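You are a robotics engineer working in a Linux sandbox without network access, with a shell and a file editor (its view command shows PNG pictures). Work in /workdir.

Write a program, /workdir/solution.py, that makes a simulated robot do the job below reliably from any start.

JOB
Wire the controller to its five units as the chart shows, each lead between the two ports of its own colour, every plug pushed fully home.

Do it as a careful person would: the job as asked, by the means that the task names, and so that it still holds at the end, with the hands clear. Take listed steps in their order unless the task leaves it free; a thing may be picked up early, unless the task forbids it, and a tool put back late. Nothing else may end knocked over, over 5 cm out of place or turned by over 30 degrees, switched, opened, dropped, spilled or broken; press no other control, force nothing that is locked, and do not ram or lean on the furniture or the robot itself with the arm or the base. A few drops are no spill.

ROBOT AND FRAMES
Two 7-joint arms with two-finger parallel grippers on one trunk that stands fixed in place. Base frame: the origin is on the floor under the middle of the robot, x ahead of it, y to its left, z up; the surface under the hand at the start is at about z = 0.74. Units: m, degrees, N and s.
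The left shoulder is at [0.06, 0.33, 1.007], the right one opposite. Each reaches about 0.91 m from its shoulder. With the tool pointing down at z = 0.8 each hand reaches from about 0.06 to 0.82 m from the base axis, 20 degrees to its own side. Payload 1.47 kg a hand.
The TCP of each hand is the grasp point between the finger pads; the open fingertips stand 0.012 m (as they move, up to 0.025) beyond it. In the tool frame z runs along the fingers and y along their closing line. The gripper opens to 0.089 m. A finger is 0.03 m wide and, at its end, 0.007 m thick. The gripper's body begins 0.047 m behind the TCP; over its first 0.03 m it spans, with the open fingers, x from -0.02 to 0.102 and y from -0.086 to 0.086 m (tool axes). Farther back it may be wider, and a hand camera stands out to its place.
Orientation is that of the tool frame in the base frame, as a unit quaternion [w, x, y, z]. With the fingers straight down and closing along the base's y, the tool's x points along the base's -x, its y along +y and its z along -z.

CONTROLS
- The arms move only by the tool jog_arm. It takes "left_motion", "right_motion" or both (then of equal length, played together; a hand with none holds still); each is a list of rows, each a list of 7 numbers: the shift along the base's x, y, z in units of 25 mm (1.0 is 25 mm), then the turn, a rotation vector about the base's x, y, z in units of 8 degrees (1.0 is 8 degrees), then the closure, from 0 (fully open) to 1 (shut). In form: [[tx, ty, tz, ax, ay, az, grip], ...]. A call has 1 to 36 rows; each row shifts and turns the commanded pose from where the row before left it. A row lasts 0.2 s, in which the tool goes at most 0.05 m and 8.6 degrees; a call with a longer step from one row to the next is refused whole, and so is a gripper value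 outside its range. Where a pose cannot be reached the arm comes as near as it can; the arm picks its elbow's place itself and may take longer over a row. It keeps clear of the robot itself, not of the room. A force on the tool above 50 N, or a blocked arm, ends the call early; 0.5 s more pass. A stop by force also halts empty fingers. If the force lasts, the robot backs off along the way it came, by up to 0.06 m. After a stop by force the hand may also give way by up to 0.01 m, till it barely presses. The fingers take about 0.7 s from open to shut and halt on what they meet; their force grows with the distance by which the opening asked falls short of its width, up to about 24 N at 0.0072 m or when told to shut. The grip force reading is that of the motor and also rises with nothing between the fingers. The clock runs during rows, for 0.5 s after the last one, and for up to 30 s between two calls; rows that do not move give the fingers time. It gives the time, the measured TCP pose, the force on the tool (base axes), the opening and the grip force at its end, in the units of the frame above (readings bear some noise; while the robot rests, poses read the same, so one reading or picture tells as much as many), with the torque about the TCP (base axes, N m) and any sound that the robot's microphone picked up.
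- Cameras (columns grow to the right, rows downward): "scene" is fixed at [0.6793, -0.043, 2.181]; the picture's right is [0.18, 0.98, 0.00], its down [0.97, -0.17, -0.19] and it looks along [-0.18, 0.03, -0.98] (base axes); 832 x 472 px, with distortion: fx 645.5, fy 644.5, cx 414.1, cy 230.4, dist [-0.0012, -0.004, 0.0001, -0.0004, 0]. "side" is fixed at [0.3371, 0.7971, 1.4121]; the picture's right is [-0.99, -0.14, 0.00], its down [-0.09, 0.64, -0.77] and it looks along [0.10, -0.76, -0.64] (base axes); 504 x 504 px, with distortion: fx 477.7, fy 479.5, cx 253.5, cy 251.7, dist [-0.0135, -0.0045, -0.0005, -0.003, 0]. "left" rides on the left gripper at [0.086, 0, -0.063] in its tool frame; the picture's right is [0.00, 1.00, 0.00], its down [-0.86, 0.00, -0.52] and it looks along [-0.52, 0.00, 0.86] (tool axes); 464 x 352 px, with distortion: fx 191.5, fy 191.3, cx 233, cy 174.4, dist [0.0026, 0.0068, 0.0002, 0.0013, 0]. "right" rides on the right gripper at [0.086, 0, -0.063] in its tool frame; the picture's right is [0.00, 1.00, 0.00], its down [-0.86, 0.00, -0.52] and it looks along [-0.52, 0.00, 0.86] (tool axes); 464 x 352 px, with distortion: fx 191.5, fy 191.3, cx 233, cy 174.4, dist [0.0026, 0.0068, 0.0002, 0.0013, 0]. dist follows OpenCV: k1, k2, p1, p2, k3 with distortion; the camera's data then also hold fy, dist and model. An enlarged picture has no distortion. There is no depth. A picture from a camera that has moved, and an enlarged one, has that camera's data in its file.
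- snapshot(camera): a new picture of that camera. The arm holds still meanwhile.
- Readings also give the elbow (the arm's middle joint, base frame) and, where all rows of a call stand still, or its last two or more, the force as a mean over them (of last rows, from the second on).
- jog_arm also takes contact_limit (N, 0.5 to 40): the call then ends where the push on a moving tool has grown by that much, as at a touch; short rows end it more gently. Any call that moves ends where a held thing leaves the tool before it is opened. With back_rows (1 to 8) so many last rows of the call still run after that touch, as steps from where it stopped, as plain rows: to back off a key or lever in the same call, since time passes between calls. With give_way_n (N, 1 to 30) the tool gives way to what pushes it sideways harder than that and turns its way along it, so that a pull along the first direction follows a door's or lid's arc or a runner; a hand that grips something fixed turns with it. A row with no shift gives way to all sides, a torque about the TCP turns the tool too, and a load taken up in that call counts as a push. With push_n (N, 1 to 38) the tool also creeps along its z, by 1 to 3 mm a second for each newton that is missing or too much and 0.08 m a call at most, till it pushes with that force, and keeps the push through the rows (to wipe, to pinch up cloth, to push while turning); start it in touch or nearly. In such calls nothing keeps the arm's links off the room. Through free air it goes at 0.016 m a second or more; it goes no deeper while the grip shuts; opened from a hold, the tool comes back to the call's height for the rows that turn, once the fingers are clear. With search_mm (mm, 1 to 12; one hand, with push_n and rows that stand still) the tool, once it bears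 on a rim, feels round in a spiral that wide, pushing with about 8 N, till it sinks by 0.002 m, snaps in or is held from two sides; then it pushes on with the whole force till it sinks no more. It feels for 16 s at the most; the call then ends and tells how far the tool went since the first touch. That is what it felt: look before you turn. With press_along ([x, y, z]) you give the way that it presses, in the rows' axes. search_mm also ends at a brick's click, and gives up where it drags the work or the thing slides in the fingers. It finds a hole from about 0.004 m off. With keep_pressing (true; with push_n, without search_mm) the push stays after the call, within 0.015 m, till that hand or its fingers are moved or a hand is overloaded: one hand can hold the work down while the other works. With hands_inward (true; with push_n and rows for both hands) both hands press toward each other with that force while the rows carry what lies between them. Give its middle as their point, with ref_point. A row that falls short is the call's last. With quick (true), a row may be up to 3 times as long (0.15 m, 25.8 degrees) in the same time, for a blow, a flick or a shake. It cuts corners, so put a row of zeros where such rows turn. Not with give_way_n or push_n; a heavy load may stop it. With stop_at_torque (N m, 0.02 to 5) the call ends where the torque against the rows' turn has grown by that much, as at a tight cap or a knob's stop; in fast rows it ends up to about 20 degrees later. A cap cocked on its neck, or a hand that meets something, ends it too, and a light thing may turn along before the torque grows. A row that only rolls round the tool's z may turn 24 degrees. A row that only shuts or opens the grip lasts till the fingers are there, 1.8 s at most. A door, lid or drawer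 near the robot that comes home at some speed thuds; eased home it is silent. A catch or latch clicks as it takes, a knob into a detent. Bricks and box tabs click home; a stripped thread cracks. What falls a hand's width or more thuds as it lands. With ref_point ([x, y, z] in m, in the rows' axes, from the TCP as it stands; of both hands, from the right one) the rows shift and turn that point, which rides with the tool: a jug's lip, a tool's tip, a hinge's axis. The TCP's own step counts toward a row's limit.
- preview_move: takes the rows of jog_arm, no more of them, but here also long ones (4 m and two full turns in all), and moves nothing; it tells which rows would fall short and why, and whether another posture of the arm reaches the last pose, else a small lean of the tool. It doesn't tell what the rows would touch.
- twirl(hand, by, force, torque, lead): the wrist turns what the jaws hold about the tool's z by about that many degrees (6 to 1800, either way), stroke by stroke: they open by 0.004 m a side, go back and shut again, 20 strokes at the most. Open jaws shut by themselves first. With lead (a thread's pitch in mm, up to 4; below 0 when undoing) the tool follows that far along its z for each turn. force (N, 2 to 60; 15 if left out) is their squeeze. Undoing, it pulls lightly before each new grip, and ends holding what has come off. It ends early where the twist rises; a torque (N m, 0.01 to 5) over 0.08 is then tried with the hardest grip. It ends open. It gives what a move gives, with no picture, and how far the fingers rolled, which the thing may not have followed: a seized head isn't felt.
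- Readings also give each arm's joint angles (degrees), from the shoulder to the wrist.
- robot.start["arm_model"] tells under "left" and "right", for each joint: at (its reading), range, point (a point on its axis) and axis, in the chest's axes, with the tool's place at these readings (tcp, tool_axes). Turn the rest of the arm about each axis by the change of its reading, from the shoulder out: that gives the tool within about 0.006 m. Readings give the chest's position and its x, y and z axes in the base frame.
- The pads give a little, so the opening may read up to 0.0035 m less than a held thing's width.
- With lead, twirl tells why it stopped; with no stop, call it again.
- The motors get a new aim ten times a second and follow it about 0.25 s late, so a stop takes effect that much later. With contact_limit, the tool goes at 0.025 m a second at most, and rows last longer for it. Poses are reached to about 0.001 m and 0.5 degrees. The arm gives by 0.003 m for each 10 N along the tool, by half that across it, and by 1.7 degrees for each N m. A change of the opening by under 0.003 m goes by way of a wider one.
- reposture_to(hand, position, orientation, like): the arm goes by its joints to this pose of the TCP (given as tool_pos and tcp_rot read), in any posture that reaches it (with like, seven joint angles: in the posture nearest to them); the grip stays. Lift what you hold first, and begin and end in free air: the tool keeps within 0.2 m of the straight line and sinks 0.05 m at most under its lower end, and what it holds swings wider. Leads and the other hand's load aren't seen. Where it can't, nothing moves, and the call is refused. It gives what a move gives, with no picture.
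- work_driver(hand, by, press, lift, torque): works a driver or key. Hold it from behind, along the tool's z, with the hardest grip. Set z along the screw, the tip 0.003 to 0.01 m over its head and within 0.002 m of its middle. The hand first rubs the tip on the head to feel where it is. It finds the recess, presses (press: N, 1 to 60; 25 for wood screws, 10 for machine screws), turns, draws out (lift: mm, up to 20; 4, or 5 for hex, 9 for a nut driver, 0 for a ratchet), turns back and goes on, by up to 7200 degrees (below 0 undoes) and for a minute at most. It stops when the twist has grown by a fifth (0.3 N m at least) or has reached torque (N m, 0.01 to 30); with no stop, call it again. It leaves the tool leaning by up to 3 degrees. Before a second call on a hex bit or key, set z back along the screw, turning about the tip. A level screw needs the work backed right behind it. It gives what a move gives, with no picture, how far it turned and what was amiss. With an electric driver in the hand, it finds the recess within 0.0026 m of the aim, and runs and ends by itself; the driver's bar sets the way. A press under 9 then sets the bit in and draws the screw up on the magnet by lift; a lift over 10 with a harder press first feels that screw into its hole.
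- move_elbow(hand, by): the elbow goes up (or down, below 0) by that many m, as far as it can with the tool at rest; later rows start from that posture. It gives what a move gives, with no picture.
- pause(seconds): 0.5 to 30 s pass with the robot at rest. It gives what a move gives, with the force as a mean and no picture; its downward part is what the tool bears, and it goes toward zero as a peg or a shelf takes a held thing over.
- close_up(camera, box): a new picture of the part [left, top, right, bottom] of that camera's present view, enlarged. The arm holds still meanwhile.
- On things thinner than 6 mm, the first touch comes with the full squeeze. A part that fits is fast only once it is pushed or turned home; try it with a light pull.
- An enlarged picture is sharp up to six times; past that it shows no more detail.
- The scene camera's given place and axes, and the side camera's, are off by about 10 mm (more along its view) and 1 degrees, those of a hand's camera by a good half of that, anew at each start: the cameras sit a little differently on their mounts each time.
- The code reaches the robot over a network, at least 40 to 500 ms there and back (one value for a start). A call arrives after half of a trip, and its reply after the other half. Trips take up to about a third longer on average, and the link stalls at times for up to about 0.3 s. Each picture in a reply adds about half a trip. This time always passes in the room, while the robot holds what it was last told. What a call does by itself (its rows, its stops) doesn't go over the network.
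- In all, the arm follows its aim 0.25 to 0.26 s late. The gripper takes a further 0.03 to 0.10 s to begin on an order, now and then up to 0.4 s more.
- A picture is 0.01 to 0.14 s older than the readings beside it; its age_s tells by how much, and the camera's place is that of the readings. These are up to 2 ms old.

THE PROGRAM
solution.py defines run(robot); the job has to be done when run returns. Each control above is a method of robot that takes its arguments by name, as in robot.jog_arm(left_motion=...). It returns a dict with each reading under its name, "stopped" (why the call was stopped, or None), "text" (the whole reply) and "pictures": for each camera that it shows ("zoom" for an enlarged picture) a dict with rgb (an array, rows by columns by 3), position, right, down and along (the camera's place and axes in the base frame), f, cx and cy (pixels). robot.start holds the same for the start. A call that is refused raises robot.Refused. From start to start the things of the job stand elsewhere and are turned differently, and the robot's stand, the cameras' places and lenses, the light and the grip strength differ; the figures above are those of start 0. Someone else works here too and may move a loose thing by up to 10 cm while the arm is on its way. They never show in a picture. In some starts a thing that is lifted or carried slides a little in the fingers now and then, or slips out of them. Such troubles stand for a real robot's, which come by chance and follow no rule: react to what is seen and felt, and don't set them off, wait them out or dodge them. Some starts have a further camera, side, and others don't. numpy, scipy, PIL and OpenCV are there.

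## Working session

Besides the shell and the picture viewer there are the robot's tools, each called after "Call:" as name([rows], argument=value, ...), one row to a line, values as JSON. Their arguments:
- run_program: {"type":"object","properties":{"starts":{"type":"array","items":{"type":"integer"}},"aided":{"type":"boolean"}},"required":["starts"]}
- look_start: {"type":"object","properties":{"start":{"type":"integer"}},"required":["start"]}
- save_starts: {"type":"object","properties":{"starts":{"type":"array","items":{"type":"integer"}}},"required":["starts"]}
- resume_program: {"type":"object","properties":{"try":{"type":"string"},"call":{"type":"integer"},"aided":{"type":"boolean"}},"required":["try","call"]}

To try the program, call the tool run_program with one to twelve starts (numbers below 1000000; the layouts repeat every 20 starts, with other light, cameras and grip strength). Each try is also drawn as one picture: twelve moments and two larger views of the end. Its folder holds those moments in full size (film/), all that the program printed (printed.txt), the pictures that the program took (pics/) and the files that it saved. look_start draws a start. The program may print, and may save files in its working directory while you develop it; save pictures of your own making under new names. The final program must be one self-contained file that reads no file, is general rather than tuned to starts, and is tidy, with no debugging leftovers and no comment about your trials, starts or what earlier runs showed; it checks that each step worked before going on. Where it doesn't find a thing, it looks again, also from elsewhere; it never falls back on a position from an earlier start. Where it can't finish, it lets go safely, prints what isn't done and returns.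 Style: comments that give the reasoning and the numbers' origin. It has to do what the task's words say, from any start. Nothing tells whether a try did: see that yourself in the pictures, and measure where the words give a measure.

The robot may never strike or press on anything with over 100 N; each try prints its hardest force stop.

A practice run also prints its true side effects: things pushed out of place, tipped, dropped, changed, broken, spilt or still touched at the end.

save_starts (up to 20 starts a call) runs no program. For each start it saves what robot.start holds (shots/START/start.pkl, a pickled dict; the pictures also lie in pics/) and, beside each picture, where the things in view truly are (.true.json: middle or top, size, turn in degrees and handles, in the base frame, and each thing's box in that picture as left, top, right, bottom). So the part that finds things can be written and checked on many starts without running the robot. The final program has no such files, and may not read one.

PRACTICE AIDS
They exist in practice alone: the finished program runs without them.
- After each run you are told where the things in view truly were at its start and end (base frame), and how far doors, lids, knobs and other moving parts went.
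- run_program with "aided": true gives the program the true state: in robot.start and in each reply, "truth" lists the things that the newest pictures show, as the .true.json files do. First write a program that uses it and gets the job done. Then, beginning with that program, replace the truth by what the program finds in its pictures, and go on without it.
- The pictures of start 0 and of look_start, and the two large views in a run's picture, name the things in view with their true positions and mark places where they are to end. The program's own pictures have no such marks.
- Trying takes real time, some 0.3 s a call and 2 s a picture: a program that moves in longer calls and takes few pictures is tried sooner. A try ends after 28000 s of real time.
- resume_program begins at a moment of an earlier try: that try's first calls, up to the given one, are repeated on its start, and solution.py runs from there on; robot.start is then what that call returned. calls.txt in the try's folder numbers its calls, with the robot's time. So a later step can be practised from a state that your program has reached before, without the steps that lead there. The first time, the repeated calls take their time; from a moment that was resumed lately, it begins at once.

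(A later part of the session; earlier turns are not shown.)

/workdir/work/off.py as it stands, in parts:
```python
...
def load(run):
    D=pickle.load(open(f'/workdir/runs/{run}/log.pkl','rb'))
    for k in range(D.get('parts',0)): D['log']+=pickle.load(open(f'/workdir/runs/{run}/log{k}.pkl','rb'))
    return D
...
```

View /workdir/work/m.png

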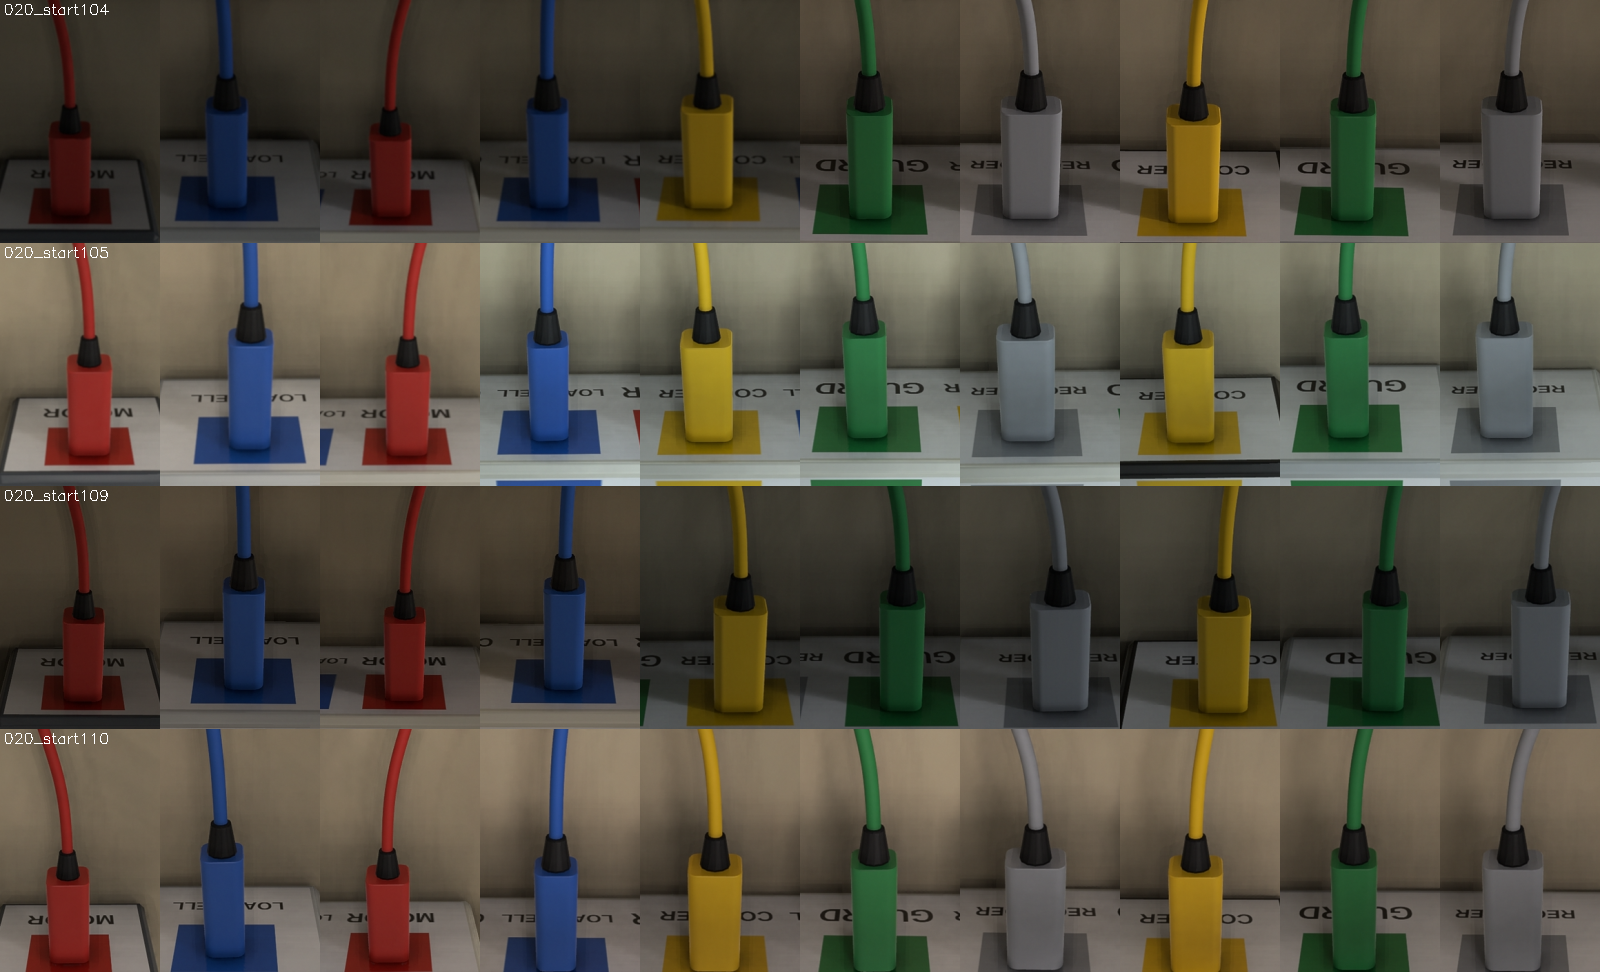

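Call:
run_program(starts=[112,113,114,115,116,117,118,119,123,130,132,139])

```text
start 112: the program ran to its end; ended at 1140 s after 577 calls; force stops 0; side effects: none; picture: runs/021_start112/film.png
truly, at the start (base frame, m): red lead middle [0.338, 0.057, 0.743]; red plug middle [0.476, 0.105, 0.748], turned -92.0 degrees; red plug middle [0.473, 0.001, 0.748], turned -92.0 degrees; blue lead middle [0.353, -0.3, 0.743]; blue plug middle [0.477, -0.238, 0.746], turned -85.0 degrees; blue plug middle [0.485, -0.342, 0.746], turned -85.0 degrees; yellow lead middle [0.397, 0.303, 0.743]; yellow plug middle [0.533, 0.329, 0.747], turned -101.0 degrees; yellow plug middle [0.513, 0.227, 0.747], turned -101.0 degrees; green lead middle [0.254, -0.429, 0.742]; green plug middle [0.386, -0.392, 0.746], turned -96.0 degrees; green plug middle [0.374, -0.495, 0.746], turned -96.0 degrees; grey lead middle [0.346, -0.168, 0.743]; grey plug middle [0.457, -0.089, 0.746], turned -77.0 degrees; grey plug middle [0.481, -0.19, 0.746], turned -77.0 degrees
truly, at the end (base frame, m): red lead middle [0.432, 0.1, 0.759]; red plug middle [0.556, 0.215, 0.782], turned -90.0 degrees; red plug middle [0.556, -0.014, 0.782], turned -90.0 degrees; blue lead middle [0.425, 0.023, 0.76]; blue plug middle [0.548, 0.105, 0.782], turned -90.0 degrees; blue plug middle [0.548, -0.062, 0.782], turned -90.0 degrees; yellow lead middle [0.43, -0.217, 0.759]; yellow plug middle [0.548, -0.11, 0.782], turned -90.0 degrees; yellow plug middle [0.548, -0.325, 0.782], turned -90.0 degrees; green lead middle [0.435, -0.284, 0.761]; green plug middle [0.546, -0.158, 0.782], turned -90.0 degrees; green plug middle [0.546, -0.41, 0.782], turned -90.0 degrees; grey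 lead middle [0.444, -0.348, 0.763]; grey plug middle [0.546, -0.206, 0.782], turned -90.0 degrees; grey plug middle [0.546, -0.495, 0.782], turned -90.0 degrees
All five leads are plugged in.

start 113: the program ran to its end; ended at 1454 s after 836 calls; force stops 0; side effects: none; picture: runs/021_start113/film.png
truly, at the start (base frame, m): red lead middle [0.381, 0.244, 0.744]; red plug middle [0.531, 0.222, 0.748], turned -115.0 degrees; red plug middle [0.471, 0.136, 0.748], turned -119.0 degrees; blue lead middle [0.388, -0.1, 0.743]; blue plug middle [0.526, -0.126, 0.747], turned -118.0 degrees; blue plug middle [0.468, -0.212, 0.746], turned -123.0 degrees; yellow lead middle [0.383, 0.3, 0.744]; yellow plug middle [0.482, 0.396, 0.747], turned -68.0 degrees; yellow plug middle [0.521, 0.298, 0.747], turned -69.0 degrees; green lead middle [0.409, -0.459, 0.743]; green plug middle [0.5, -0.357, 0.746], turned -64.0 degrees; green plug middle [0.545, -0.451, 0.746], turned -64.0 degrees; grey lead middle [0.408, -0.068, 0.744]; grey plug middle [0.476, 0.053, 0.746], turned -51.0 degrees; grey plug middle [0.536, -0.03, 0.746], turned -53.0 degrees
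truly, at the end (base frame, m): red lead middle [0.481, 0.2, 0.761]; red plug middle [0.606, 0.315, 0.782], turned -90.0 degrees; red plug middle [0.606, 0.086, 0.782], turned -90.0 degrees; blue lead middle [0.475, 0.123, 0.76]; blue plug middle [0.598, 0.205, 0.782], turned -90.0 degrees; blue plug middle [0.598, 0.038, 0.782], turned -90.0 degrees; yellow lead middle [0.48, -0.117, 0.759]; yellow plug middle [0.598, -0.01, 0.782], turned -90.0 degrees; yellow plug middle [0.598, -0.225, 0.782], turned -90.0 degrees; green lead middle [0.486, -0.184, 0.761]; green plug middle [0.596, -0.058, 0.783], turned -90.0 degrees; green plug middle [0.596, -0.31, 0.782], turned -90.0 degrees; grey lead middle [0.493, -0.25, 0.763]; grey plug middle [0.596, -0.106, 0.782], turned -90.0 degrees; grey plug middle [0.596, -0.395, 0.782], turned -90.0 degrees
Setback: the hand could not get down to the red plug.
Setback: the hand could not get down to the red plug.
All five leads are plugged in.

start 114: the program ran to its end; ended at 1412 s after 642 calls; force stops 0; side effects: none; picture: runs/021_start114/film.png
truly, at the start (base frame, m): red lead middle [0.304, 0.157, 0.745]; red plug middle [0.413, 0.257, 0.748], turned -73.0 degrees; red plug middle [0.445, 0.162, 0.748], turned -64.0 degrees; blue lead middle [0.344, -0.194, 0.743]; blue plug middle [0.447, -0.102, 0.746], turned -70.0 degrees; blue plug middle [0.483, -0.199, 0.746], turned -69.0 degrees; yellow lead middle [0.323, 0.261, 0.743]; yellow plug middle [0.451, 0.313, 0.747], turned -90.0 degrees; yellow plug middle [0.45, 0.208, 0.747], turned -85.0 degrees; green lead middle [0.309, -0.324, 0.743]; green plug middle [0.398, -0.218, 0.747], turned -63.0 degrees; green plug middle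 [0.445, -0.314, 0.746], turned -63.0 degrees; grey lead middle [0.366, 0.048, 0.744]; grey plug middle [0.502, 0.063, 0.746], turned -104.0 degrees; grey plug middle [0.473, -0.036, 0.746], turned -107.0 degrees
truly, at the end (base frame, m): red lead middle [0.432, 0.25, 0.759]; red plug middle [0.556, 0.365, 0.782], turned -90.0 degrees; red plug middle [0.556, 0.136, 0.782], turned -90.0 degrees; blue lead middle [0.425, 0.173, 0.76]; blue plug middle [0.548, 0.255, 0.782], turned -90.0 degrees; blue plug middle [0.548, 0.088, 0.782], turned -90.0 degrees; yellow lead middle [0.43, -0.067, 0.76]; yellow plug middle [0.548, 0.04, 0.782], turned -90.0 degrees; yellow plug middle [0.548, -0.175, 0.782], turned -90.0 degrees; green lead middle [0.436, -0.134, 0.76]; green plug middle [0.546, -0.008, 0.782], turned -90.0 degrees; green plug middle [0.546, -0.26, 0.782], turned -90.0 degrees; grey lead middle [0.444, -0.2, 0.76]; grey plug middle [0.546, -0.056, 0.782], turned -90.0 degrees; grey plug middle [0.546, -0.345, 0.782], turned -90.0 degrees
All five leads are plugged in.

start 115: the program ran to its end; ended at 1108 s after 643 calls; force stops 0; side effects: none; picture: runs/021_start115/film.png
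truly, at the start (base frame, m): red lead middle [0.356, 0.089, 0.743]; red plug middle [0.456, 0.195, 0.748], turned -64.0 degrees; red plug middle [0.501, 0.102, 0.748], turned -64.0 degrees; blue lead middle [0.325, -0.146, 0.743]; blue plug middle [0.458, -0.109, 0.746], turned -103.0 degrees; blue plug middle [0.447, -0.214, 0.747], turned -95.0 degrees; yellow lead middle [0.39, 0.418, 0.743]; yellow plug middle [0.526, 0.395, 0.747], turned -122.0 degrees; yellow plug middle [0.471, 0.306, 0.747], turned -122.0 degrees; green lead middle [0.426, -0.237, 0.743]; green plug middle [0.561, -0.26, 0.746], turned -122.0 degrees; green plug middle [0.506, -0.348, 0.746], turned -122.0 degrees; grey lead middle [0.429, -0.082, 0.743]; grey plug middle [0.565, -0.074, 0.746], turned -108.0 degrees; grey plug middle [0.531, -0.172, 0.746], turned -108.0 degrees
truly, at the end (base frame, m): red lead middle [0.482, 0.2, 0.759]; red plug middle [0.606, 0.315, 0.782], turned -90.0 degrees; red plug middle [0.606, 0.086, 0.782], turned -90.0 degrees; blue lead middle [0.475, 0.122, 0.76]; blue plug middle [0.598, 0.205, 0.782], turned -90.0 degrees; blue plug middle [0.598, 0.038, 0.782], turned -90.0 degrees; yellow lead middle [0.48, -0.116, 0.76]; yellow plug middle [0.598, -0.01, 0.782], turned -90.0 degrees; yellow plug middle [0.598, -0.225, 0.782], turned -90.0 degrees; green lead middle [0.486, -0.184, 0.759]; green plug middle [0.596, -0.058, 0.782], turned -90.0 degrees; green plug middle [0.596, -0.31, 0.782], turned -90.0 degrees; grey lead middle [0.493, -0.25, 0.763]; grey plug middle [0.596, -0.106, 0.782], turned -90.0 degrees; grey plug middle [0.596, -0.395, 0.782], turned -90.0 degrees
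Setback: the grey plug sits too badly in the fingers.
All five leads are plugged in.

start 116: the program ran to its end; ended at 1063 s after 575 calls; force stops 0; side effects: none; picture: runs/021_start116/film.png
truly, at the start (base frame, m): red lead middle [0.396, -0.007, 0.743]; red plug middle [0.514, 0.079, 0.748], turned -75.0 degrees; red plug middle [0.541, -0.021, 0.748], turned -75.0 degrees; blue lead middle [0.34, -0.276, 0.743]; blue plug middle [0.465, -0.215, 0.746], turned -86.0 degrees; blue plug middle [0.472, -0.319, 0.746], turned -86.0 degrees; yellow lead middle [0.354, 0.176, 0.743]; yellow plug middle [0.47, 0.251, 0.747], turned -79.0 degrees; yellow plug middle [0.489, 0.149, 0.747], turned -79.0 degrees; green lead middle [0.418, -0.516, 0.743]; green plug middle [0.522, -0.427, 0.746], turned -72.0 degrees; green plug middle [0.555, -0.526, 0.746], turned -72.0 degrees; grey lead middle [0.412, -0.158, 0.743]; grey plug middle [0.528, -0.089, 0.746], turned -80.0 degrees; grey plug middle [0.546, -0.192, 0.746], turned -80.0 degrees
truly, at the end (base frame, m): red lead middle [0.482, 0.1, 0.759]; red plug middle [0.606, 0.215, 0.782], turned -90.0 degrees; red plug middle [0.606, -0.014, 0.782], turned -90.0 degrees; blue lead middle [0.475, 0.022, 0.76]; blue plug middle [0.598, 0.105, 0.782], turned -90.0 degrees; blue plug middle [0.598, -0.062, 0.782], turned -90.0 degrees; yellow lead middle [0.48, -0.217, 0.759]; yellow plug middle [0.598, -0.11, 0.782], turned -90.0 degrees; yellow plug middle [0.598, -0.325, 0.782], turned -90.0 degrees; green lead middle [0.485, -0.284, 0.761]; green plug middle [0.596, -0.158, 0.783], turned -90.0 degrees; green plug middle [0.596, -0.41, 0.782], turned -90.0 degrees; grey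 lead middle [0.493, -0.349, 0.764]; grey plug middle [0.596, -0.206, 0.782], turned -90.0 degrees; grey plug middle [0.596, -0.495, 0.782], turned -90.0 degrees
All five leads are plugged in.

start 117: the program ran to its end; ended at 1212 s after 582 calls; force stops 0; side effects: none; picture: runs/021_start117/film.png
truly, at the start (base frame, m): red lead middle [0.408, 0.23, 0.745]; red plug middle [0.551, 0.271, 0.748], turned -90.0 degrees; red plug middle [0.538, 0.166, 0.748], turned -96.0 degrees; blue lead middle [0.474, -0.005, 0.743]; blue plug middle [0.612, 0.005, 0.746], turned -108.0 degrees; blue plug middle [0.58, -0.095, 0.746], turned -108.0 degrees; yellow lead middle [0.394, 0.233, 0.743]; yellow plug middle [0.507, 0.309, 0.747], turned -76.0 degrees; yellow plug middle [0.531, 0.21, 0.747], turned -88.0 degrees; green lead middle [0.384, -0.293, 0.743]; green plug middle [0.516, -0.257, 0.746], turned -97.0 degrees; green plug middle [0.503, -0.36, 0.746], turned -97.0 degrees; grey lead middle [0.418, 0.097, 0.744]; grey plug middle [0.564, 0.095, 0.746], turned -112.0 degrees; grey plug middle [0.503, -0.001, 0.746], turned -109.0 degrees
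truly, at the end (base frame, m): red lead middle [0.531, 0.251, 0.761]; red plug middle [0.656, 0.365, 0.782], turned -90.0 degrees; red plug middle [0.656, 0.136, 0.782], turned -90.0 degrees; blue lead middle [0.525, 0.173, 0.76]; blue plug middle [0.648, 0.255, 0.782], turned -90.0 degrees; blue plug middle [0.648, 0.088, 0.782], turned -90.0 degrees; yellow lead middle [0.53, -0.066, 0.76]; yellow plug middle [0.648, 0.04, 0.782], turned -90.0 degrees; yellow plug middle [0.648, -0.175, 0.781], turned -90.0 degrees; green lead middle [0.536, -0.135, 0.76]; green plug middle [0.646, -0.008, 0.782], turned -90.0 degrees; green plug middle [0.646, -0.26, 0.782], turned -90.0 degrees; grey lead middle [0.543, -0.201, 0.763]; grey plug middle [0.646, -0.056, 0.782], turned -90.0 degrees; grey plug middle [0.646, -0.345, 0.782], turned -90.0 degrees
All five leads are plugged in.

start 118: the program ran to its end; ended at 1017 s after 557 calls; force stops 0; side effects: none; picture: runs/021_start118/film.png
truly, at the start (base frame, m): red lead middle [0.328, 0.204, 0.743]; red plug middle [0.465, 0.256, 0.748], turned -90.0 degrees; red plug middle [0.465, 0.152, 0.748], turned -90.0 degrees; blue lead middle [0.273, -0.053, 0.743]; blue plug middle [0.393, 0.017, 0.746], turned -82.0 degrees; blue plug middle [0.408, -0.086, 0.746], turned -82.0 degrees; yellow lead middle [0.377, 0.41, 0.743]; yellow plug middle [0.512, 0.441, 0.747], turned -99.0 degrees; yellow plug middle [0.495, 0.338, 0.747], turned -99.0 degrees; green lead middle [0.36, -0.296, 0.743]; green plug middle [0.488, -0.248, 0.746], turned -92.0 degrees; green plug middle [0.485, -0.352, 0.746], turned -92.0 degrees; grey lead middle [0.358, -0.112, 0.743]; grey plug middle [0.468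, -0.031, 0.746], turned -76.0 degrees; grey plug middle [0.494, -0.132, 0.746], turned -76.0 degrees
truly, at the end (base frame, m): red lead middle [0.432, 0.25, 0.759]; red plug middle [0.556, 0.365, 0.782], turned -90.0 degrees; red plug middle [0.556, 0.136, 0.782], turned -90.0 degrees; blue lead middle [0.425, 0.171, 0.76]; blue plug middle [0.548, 0.255, 0.782], turned -90.0 degrees; blue plug middle [0.548, 0.088, 0.782], turned -90.0 degrees; yellow lead middle [0.43, -0.067, 0.759]; yellow plug middle [0.548, 0.04, 0.782], turned -90.0 degrees; yellow plug middle [0.548, -0.175, 0.782], turned -90.0 degrees; green lead middle [0.435, -0.134, 0.761]; green plug middle [0.546, -0.008, 0.782], turned -90.0 degrees; green plug middle [0.546, -0.26, 0.782], turned -90.0 degrees; grey lead middle [0.443, -0.2, 0.764]; grey plug middle [0.546, -0.056, 0.782], turned -90.0 degrees; grey plug middle [0.546, -0.345, 0.782], turned -90.0 degrees
All five leads are plugged in.

start 119: the program ran to its end; ended at 983 s after 508 calls; force stops 0; side effects: none; picture: runs/021_start119/film.png
truly, at the start (base frame, m): red lead middle [0.319, 0.153, 0.743]; red plug middle [0.464, 0.14, 0.748], turned -116.0 degrees; red plug middle [0.419, 0.047, 0.748], turned -116.0 degrees; blue lead middle [0.324, -0.123, 0.743]; blue plug middle [0.444, -0.052, 0.746], turned -81.0 degrees; blue plug middle [0.459, -0.155, 0.746], turned -81.0 degrees; yellow lead middle [0.411, 0.386, 0.743]; yellow plug middle [0.538, 0.441, 0.747], turned -89.0 degrees; yellow plug middle [0.541, 0.337, 0.747], turned -89.0 degrees; green lead middle [0.309, -0.316, 0.742]; green plug middle [0.404, -0.217, 0.746], turned -66.0 degrees; green plug middle [0.446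, -0.313, 0.746], turned -66.0 degrees; grey lead middle [0.44, 0.092, 0.749]; grey plug middle [0.559, 0.142, 0.746], turned -86.0 degrees; grey plug middle [0.566, 0.039, 0.746], turned -86.0 degrees
truly, at the end (base frame, m): red lead middle [0.482, 0.25, 0.76]; red plug middle [0.606, 0.365, 0.782], turned -90.0 degrees; red plug middle [0.606, 0.136, 0.782], turned -90.0 degrees; blue lead middle [0.475, 0.17, 0.761]; blue plug middle [0.598, 0.255, 0.782], turned -90.0 degrees; blue plug middle [0.598, 0.088, 0.782], turned -90.0 degrees; yellow lead middle [0.483, -0.051, 0.762]; yellow plug middle [0.598, 0.04, 0.782], turned -90.0 degrees; yellow plug middle [0.598, -0.175, 0.782], turned -90.0 degrees; green lead middle [0.486, -0.134, 0.759]; green plug middle [0.596, -0.008, 0.782], turned -90.0 degrees; green plug middle [0.596, -0.26, 0.782], turned -90.0 degrees; grey lead middle [0.494, -0.197, 0.764]; grey plug middle [0.596, -0.056, 0.782], turned -90.0 degrees; grey plug middle [0.596, -0.345, 0.782], turned -90.0 degrees
All five leads are plugged in.

start 123: the program ran to its end; ended at 1182 s after 684 calls; force stops 0; side effects: none; picture: runs/021_start123/film.png
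truly, at the start (base frame, m): red lead middle [0.33, 0.107, 0.744]; red plug middle [0.476, 0.131, 0.748], turned -100.0 degrees; red plug middle [0.453, 0.03, 0.748], turned -103.0 degrees; blue lead middle [0.272, -0.17, 0.744]; blue plug middle [0.391, -0.1, 0.746], turned -83.0 degrees; blue plug middle [0.406, -0.204, 0.746], turned -82.0 degrees; yellow lead middle [0.3, 0.212, 0.743]; yellow plug middle [0.397, 0.318, 0.747], turned -63.0 degrees; yellow plug middle [0.431, 0.224, 0.747], turned -61.0 degrees; green lead middle [0.379, -0.308, 0.743]; green plug middle [0.493, -0.233, 0.746], turned -79.0 degrees; green plug middle [0.514, -0.335, 0.746], turned -79.0 degrees; grey lead middle [0.331, -0.126, 0.743]; grey plug middle [0.436, -0.039, 0.746], turned -73.0 degrees; grey plug middle [0.467, -0.139, 0.746], turned -73.0 degrees
truly, at the end (base frame, m): red lead middle [0.432, 0.151, 0.759]; red plug middle [0.556, 0.265, 0.782], turned -90.0 degrees; red plug middle [0.556, 0.036, 0.782], turned -90.0 degrees; blue lead middle [0.425, 0.072, 0.76]; blue plug middle [0.548, 0.155, 0.782], turned -90.0 degrees; blue plug middle [0.548, -0.012, 0.782], turned -90.0 degrees; yellow lead middle [0.43, -0.166, 0.76]; yellow plug middle [0.548, -0.06, 0.782], turned -90.0 degrees; yellow plug middle [0.548, -0.275, 0.782], turned -90.0 degrees; green lead middle [0.436, -0.233, 0.76]; green plug middle [0.546, -0.108, 0.782], turned -90.0 degrees; green plug middle [0.546, -0.36, 0.782], turned -90.0 degrees; grey lead middle [0.443, -0.299, 0.764]; grey plug middle [0.546, -0.156, 0.782], turned -90.0 degrees; grey plug middle [0.546, -0.445, 0.782], turned -90.0 degrees
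All five leads are plugged in.

start 130: the program ran to its end; ended at 1159 s after 544 calls; force stops 0; side effects: none; picture: runs/021_start130/film.png
truly, at the start (base frame, m): red lead middle [0.396, 0.001, 0.743]; red plug middle [0.534, 0.052, 0.748], turned -91.0 degrees; red plug middle [0.53, -0.052, 0.748], turned -90.0 degrees; blue lead middle [0.295, -0.059, 0.742]; blue plug middle [0.435, -0.075, 0.747], turned -117.0 degrees; blue plug middle [0.381, -0.166, 0.746], turned -121.0 degrees; yellow lead middle [0.327, 0.259, 0.743]; yellow plug middle [0.458, 0.302, 0.747], turned -94.0 degrees; yellow plug middle [0.45, 0.198, 0.747], turned -94.0 degrees; green lead middle [0.396, -0.327, 0.743]; green plug middle [0.522, -0.275, 0.746], turned -90.0 degrees; green plug middle [0.522, -0.379, 0.746], turned -90.0 degrees; grey lead middle [0.405, 0.014, 0.743]; grey plug middle [0.503, 0.091, 0.746], turned -79.0 degrees; grey plug middle [0.553, -0.005, 0.746], turned -82.0 degrees
truly, at the end (base frame, m): red lead middle [0.482, 0.151, 0.759]; red plug middle [0.606, 0.265, 0.782], turned -90.0 degrees; red plug middle [0.606, 0.036, 0.782], turned -90.0 degrees; blue lead middle [0.475, 0.07, 0.76]; blue plug middle [0.598, 0.155, 0.782], turned -89.0 degrees; blue plug middle [0.598, -0.012, 0.782], turned -90.0 degrees; yellow lead middle [0.48, -0.166, 0.76]; yellow plug middle [0.598, -0.06, 0.782], turned -90.0 degrees; yellow plug middle [0.598, -0.275, 0.782], turned -90.0 degrees; green lead middle [0.486, -0.234, 0.759]; green plug middle [0.596, -0.108, 0.782], turned -90.0 degrees; green plug middle [0.596, -0.36, 0.782], turned -90.0 degrees; grey lead middle [0.493, -0.3, 0.763]; grey plug middle [0.596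, -0.156, 0.782], turned -90.0 degrees; grey plug middle [0.596, -0.445, 0.782], turned -90.0 degrees
All five leads are plugged in.

start 132: the program ran to its end; ended at 1097 s after 585 calls; force stops 0; side effects: none; picture: runs/021_start132/film.png
truly, at the start (base frame, m): red lead middle [0.338, 0.057, 0.743]; red plug middle [0.476, 0.105, 0.748], turned -91.0 degrees; red plug middle [0.473, 0.001, 0.748], turned -91.0 degrees; blue lead middle [0.353, -0.3, 0.743]; blue plug middle [0.477, -0.238, 0.746], turned -85.0 degrees; blue plug middle [0.485, -0.341, 0.746], turned -85.0 degrees; yellow lead middle [0.397, 0.303, 0.743]; yellow plug middle [0.533, 0.329, 0.747], turned -101.0 degrees; yellow plug middle [0.513, 0.227, 0.747], turned -101.0 degrees; green lead middle [0.255, -0.429, 0.742]; green plug middle [0.386, -0.392, 0.746], turned -96.0 degrees; green plug middle [0.374, -0.495, 0.746], turned -96.0 degrees; grey lead middle [0.346, -0.168, 0.743]; grey plug middle [0.457, -0.089, 0.746], turned -77.0 degrees; grey plug middle [0.481, -0.19, 0.746], turned -77.0 degrees; wiring chart middle [0.827, -0.133, 0.873], turned -88.0 degrees
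truly, at the end (base frame, m): red lead middle [0.432, 0.1, 0.759]; red plug middle [0.556, 0.215, 0.782], turned -90.0 degrees; red plug middle [0.556, -0.014, 0.782], turned -90.0 degrees; blue lead middle [0.425, 0.022, 0.76]; blue plug middle [0.548, 0.105, 0.782], turned -90.0 degrees; blue plug middle [0.548, -0.062, 0.782], turned -90.0 degrees; yellow lead middle [0.43, -0.217, 0.759]; yellow plug middle [0.548, -0.11, 0.782], turned -90.0 degrees; yellow plug middle [0.548, -0.325, 0.782], turned -90.0 degrees; green lead middle [0.436, -0.284, 0.761]; green plug middle [0.546, -0.158, 0.782], turned -90.0 degrees; green plug middle [0.546, -0.41, 0.782], turned -90.0 degrees; grey lead middle [0.443, -0.35, 0.763]; grey plug middle [0.546, -0.206, 0.782], turned -90.0 degrees; grey plug middle [0.546, -0.495, 0.782], turned -90.0 degrees
All five leads are plugged in.

start 139: the program ran to its end; ended at 1064 s after 549 calls; force stops 0; side effects: none; picture: runs/021_start139/film.png
truly, at the start (base frame, m): red lead middle [0.319, 0.153, 0.743]; red plug middle [0.464, 0.14, 0.748], turned -116.0 degrees; red plug middle [0.419, 0.047, 0.748], turned -116.0 degrees; blue lead middle [0.324, -0.123, 0.743]; blue plug middle [0.444, -0.052, 0.746], turned -81.0 degrees; blue plug middle [0.459, -0.155, 0.746], turned -81.0 degrees; yellow lead middle [0.411, 0.386, 0.743]; yellow plug middle [0.538, 0.441, 0.747], turned -89.0 degrees; yellow plug middle [0.541, 0.337, 0.747], turned -89.0 degrees; green lead middle [0.309, -0.316, 0.742]; green plug middle [0.404, -0.217, 0.746], turned -66.0 degrees; green plug middle [0.446, -0.313, 0.746], turned -66.0 degrees; grey lead middle [0.44, 0.092, 0.749]; grey plug middle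 [0.559, 0.142, 0.746], turned -86.0 degrees; grey plug middle [0.566, 0.039, 0.746], turned -86.0 degrees
truly, at the end (base frame, m): red lead middle [0.482, 0.25, 0.759]; red plug middle [0.606, 0.365, 0.782], turned -90.0 degrees; red plug middle [0.606, 0.136, 0.782], turned -90.0 degrees; blue lead middle [0.475, 0.17, 0.76]; blue plug middle [0.598, 0.255, 0.782], turned -90.0 degrees; blue plug middle [0.598, 0.088, 0.782], turned -90.0 degrees; yellow lead middle [0.483, -0.051, 0.762]; yellow plug middle [0.598, 0.04, 0.782], turned -90.0 degrees; yellow plug middle [0.598, -0.174, 0.782], turned -90.0 degrees; green lead middle [0.486, -0.134, 0.759]; green plug middle [0.596, -0.008, 0.782], turned -90.0 degrees; green plug middle [0.596, -0.26, 0.782], turned -90.0 degrees; grey lead middle [0.494, -0.197, 0.764]; grey plug middle [0.596, -0.056, 0.782], turned -90.0 degrees; grey plug middle [0.596, -0.344, 0.782], turned -90.0 degrees
All five leads are plugged in.
```

View /workdir/runs/021_start139/film.png

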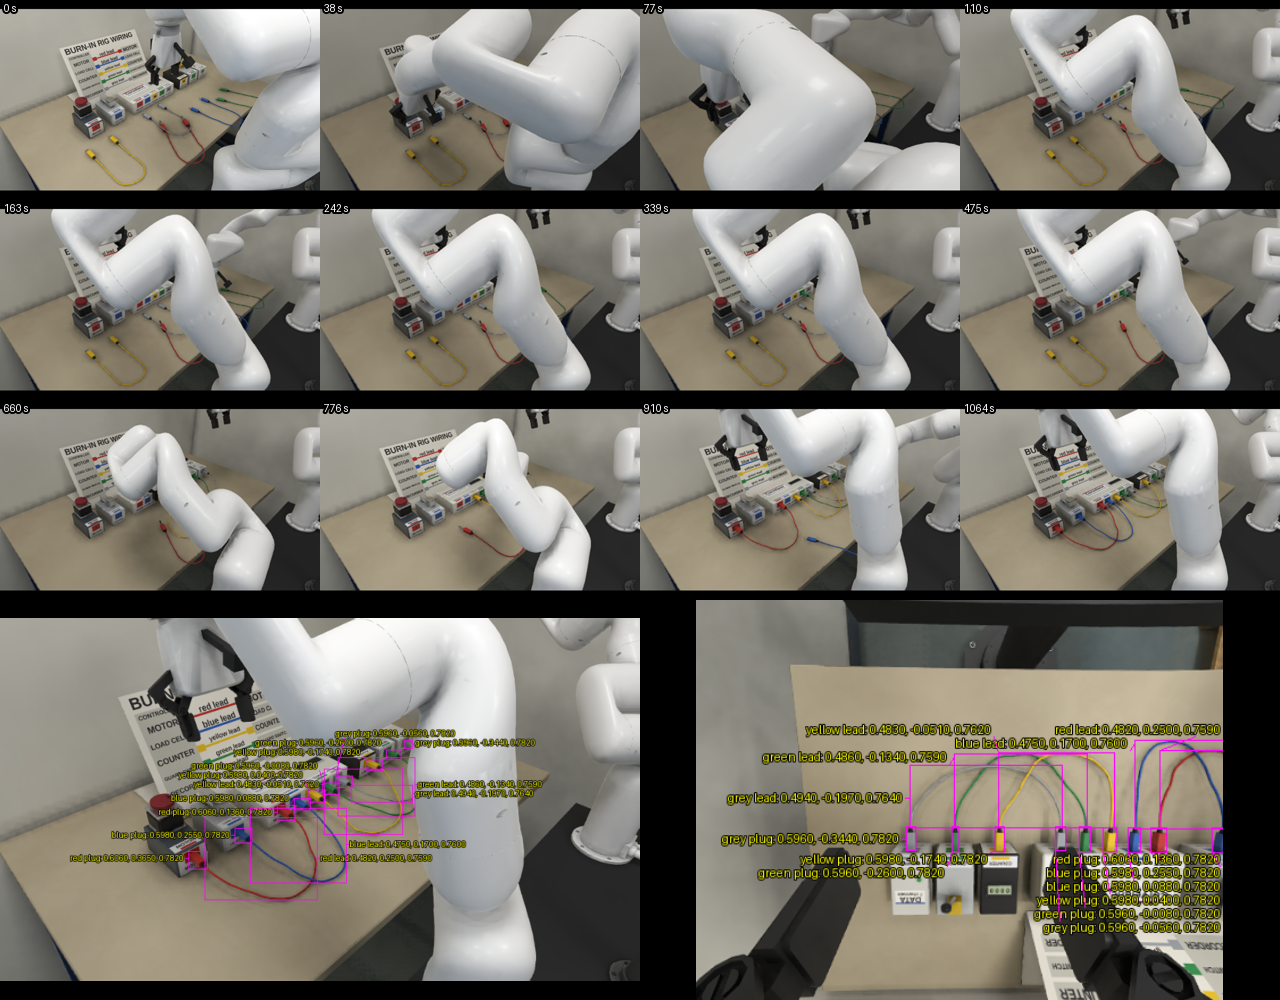

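```bash
cd /workdir; cat runs/021_start113/printed.txt; python3 - <<'E'
import re,glob,json
L=[l.split() for l in open('runs/021_start113/calls.txt')]
print(L[-3:])
# runs of jog_arm calls between pictures
s='';prev=None
for l in L:
    s+={'jog_arm':'j','close_up':'C','reposture_to':'R','move_elbow':'e'}.get(l[3],'?')
print(s)
E
cat runs/021_start113/pics/$(ls runs/021_start113/pics | grep zoom.json | sed -n 50p)
```

```text
Setback: the hand could not get down to the red plug.
Setback: the hand could not get down to the red plug.
All five leads are plugged in.
[['834', '1450.4', 's', 'jog_arm'], ['835', '1451.3', 's', 'jog_arm'], ['836', '1453.5', 's', 'jog_arm']]
jRjRjCjCjCjCjCjCjCjCjCjCjCjRjCjCjCjCjCjCjCjCjCjCjCjCjjjCCjCCCCCjCjjjjjCjjjjjjjCCjCCCCCjjCjjjjjCjjjjjjjCCjCCCCjjCjjjjjCjjjjjjjCCjCjjCjjjjjCjjjjjjjCCjCCCjjCjjjjjCjjjjjjjCCjCjjCjjjjCjjjjjjjCCjCCCjCjjjjjCjjjjjjjCCjCjCjjjjjCjjjjjjjCCjCjCjjjjCjjjjjjjCCjCjCjjjjjCjjjjjjjCCjCjCjjjjCjjjjjjjCCjCjjCjjjjCjjjCjjjjjjCjCCjCjCjjjjjjCjjjCjjjjjjCjCCjCjjCjjjjjCjjjjjjjCCjCjjCjjjjjjCjjjjjjjCCjCjjCjjjjjjCjjjjjjjCCjCjjCjCjCjjjCjCjCCCCjjCjjjjjCjjjjjjjCCjCjjCjCjCjjjCjCjCjjCjjjjCjjjjjjjCCjCjCjjjjCjjjjjjjCCjCjjCjjjjjjjjjjjjCCjCjjCjjjjjjjjjjjjCCjCjjCjjjjjjjjCjjjjjjjCCjCjCjjjjjCjjjjjjjCCjCjjCjjjjCjjjjjjjCCjCjjCjjjjCjjjCjjjjjCjCCjCjjCjjjjCjjjCjjjjjCjCCjCjCjjjjjjjCjjjCjjjjjCjCCjCjCjjjjjCjjjCjjjjjjCjCCjCjCjjjjjCjjjjjjjCCjCjCjjjjjCjjjCjjjjjCjCCjCjCjjjjCjjjCjjjjjjjCjCCjCjCjjjjCjjjjjjjCCjCjCjjjjjCjjjCjjjjjCjCCjCjCjjjjjjCjjjCjjjjjjjjCjjjjCjCjCjCjCjCjjCjCjCjCjjj
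{"position": [0.4443, 0.2896, 1.1894], "right": [-0.0016, 1.0, 0.0053], "down": [0.9866, 0.0007, 0.163], "along": [0.163, 0.0055, -0.9866], "f": 315.3, "cx": 235.0, "cy": 280.8, "age_s": 0.022}
```

```bash
cd /workdir; python3 - <<'E'
import glob,cv2,numpy as np,json
run='runs/021_start113'
L=[l.split() for l in open(run+'/calls.txt')]
cs=[int(l[0]) for l in L if l[3]=='close_up']
fs=sorted(glob.glob(run+'/pics/*zoom.png'),key=lambda f:int(f.split('/')[-1].split('_')[0]))
print(len(cs),len(fs))
sel=[(c,f) for c,f in zip(cs,fs) if 425<=c<=560]
ims=[]
for c,f in sel:
    j=json.load(open(f[:-3]+'json'))
    if j['position'][2]>1.1 and j['position'][1]<0.2: continue
    i=cv2.resize(cv2.imread(f),(400,304),interpolation=cv2.INTER_AREA); i=np.uint8(255*(i/255)**0.7); i=np.ascontiguousarray(i[::-1,::-1]); cv2.putText(i,f'{c} z{j["position"][2]:.2f}',(3,14),0,0.5,(255,255,255),1); ims.append(i)
print(len(ims))
ims=ims[-20:]
while len(ims)%4: ims.append(ims[0]*0)
cv2.imwrite('work/m.png',np.vstack([np.hstack(ims[k:k+4]) for k in range(0,len(ims),4)]))
E
```

```text
251 251
18
```

View /workdir/work/m.png

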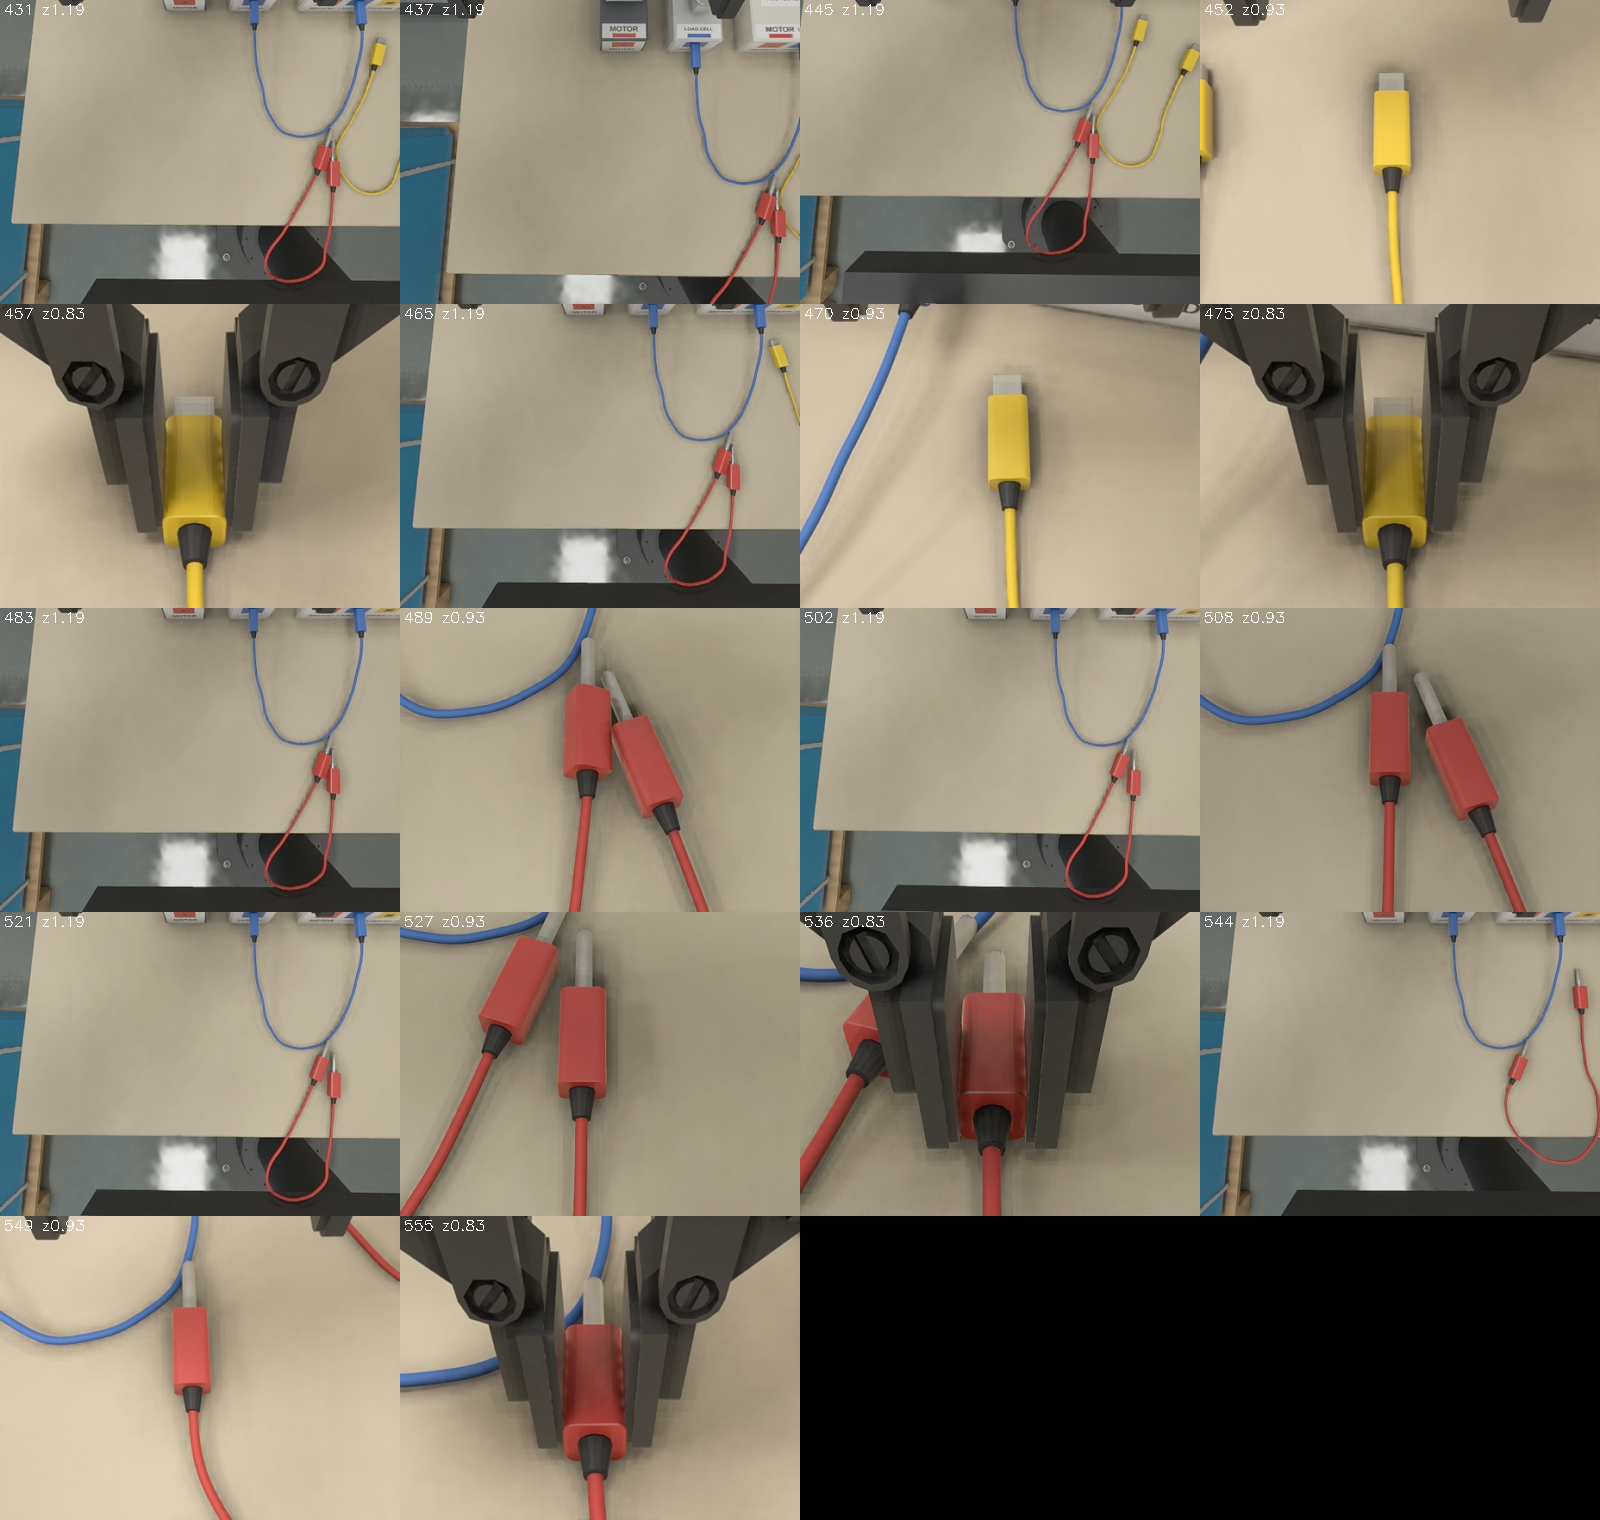

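```bash
cd /workdir; cat > work/t_over.py <<'E'
import glob,cv2,numpy as np,json,sys
run='/workdir/runs/'+sys.argv[1]; a,b=int(sys.argv[2]),int(sys.argv[3]); mode=sys.argv[4] if len(sys.argv)>4 else 'all'
L=[l.split() for l in open(run+'/calls.txt')]
cs=[int(l[0]) for l in L if l[3]=='close_up']
fs=sorted(glob.glob(run+'/pics/*zoom.png'),key=lambda f:int(f.split('/')[-1].split('_')[0]))
ims=[]
for c,f in zip(cs,fs):
    if not a<=c<=b: continue
    j=json.load(open(f[:-3]+'json')); z=j['position'][2]; y=j['position'][1]
    hi=z>1.1
    if hi and j['f']>450: continue
    if mode=='L' and not(hi and y>0.2): continue
    if mode=='R' and not(hi and y<-0.2): continue
    if mode=='M' and not(hi and abs(y)<0.2): continue
    if mode=='near' and hi: continue
    i=cv2.resize(cv2.imread(f),(400,304),interpolation=cv2.INTER_AREA); i=np.uint8(255*(i/255)**0.7); i=np.ascontiguousarray(i[::-1,::-1]); cv2.putText(i,f'{c} z{z:.2f}',(3,14),0,0.5,(255,255,255),1); ims.append(i)
print(len(ims))
ims=ims[-20:]
while len(ims)%4: ims.append(ims[0]*0)
cv2.imwrite('/workdir/work/m.png',np.vstack([np.hstack(ims[k:k+4]) for k in range(0,len(ims),4)]))
E
python3 work/t_over.py 021_start113 50 432 L
```

```text
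20
```

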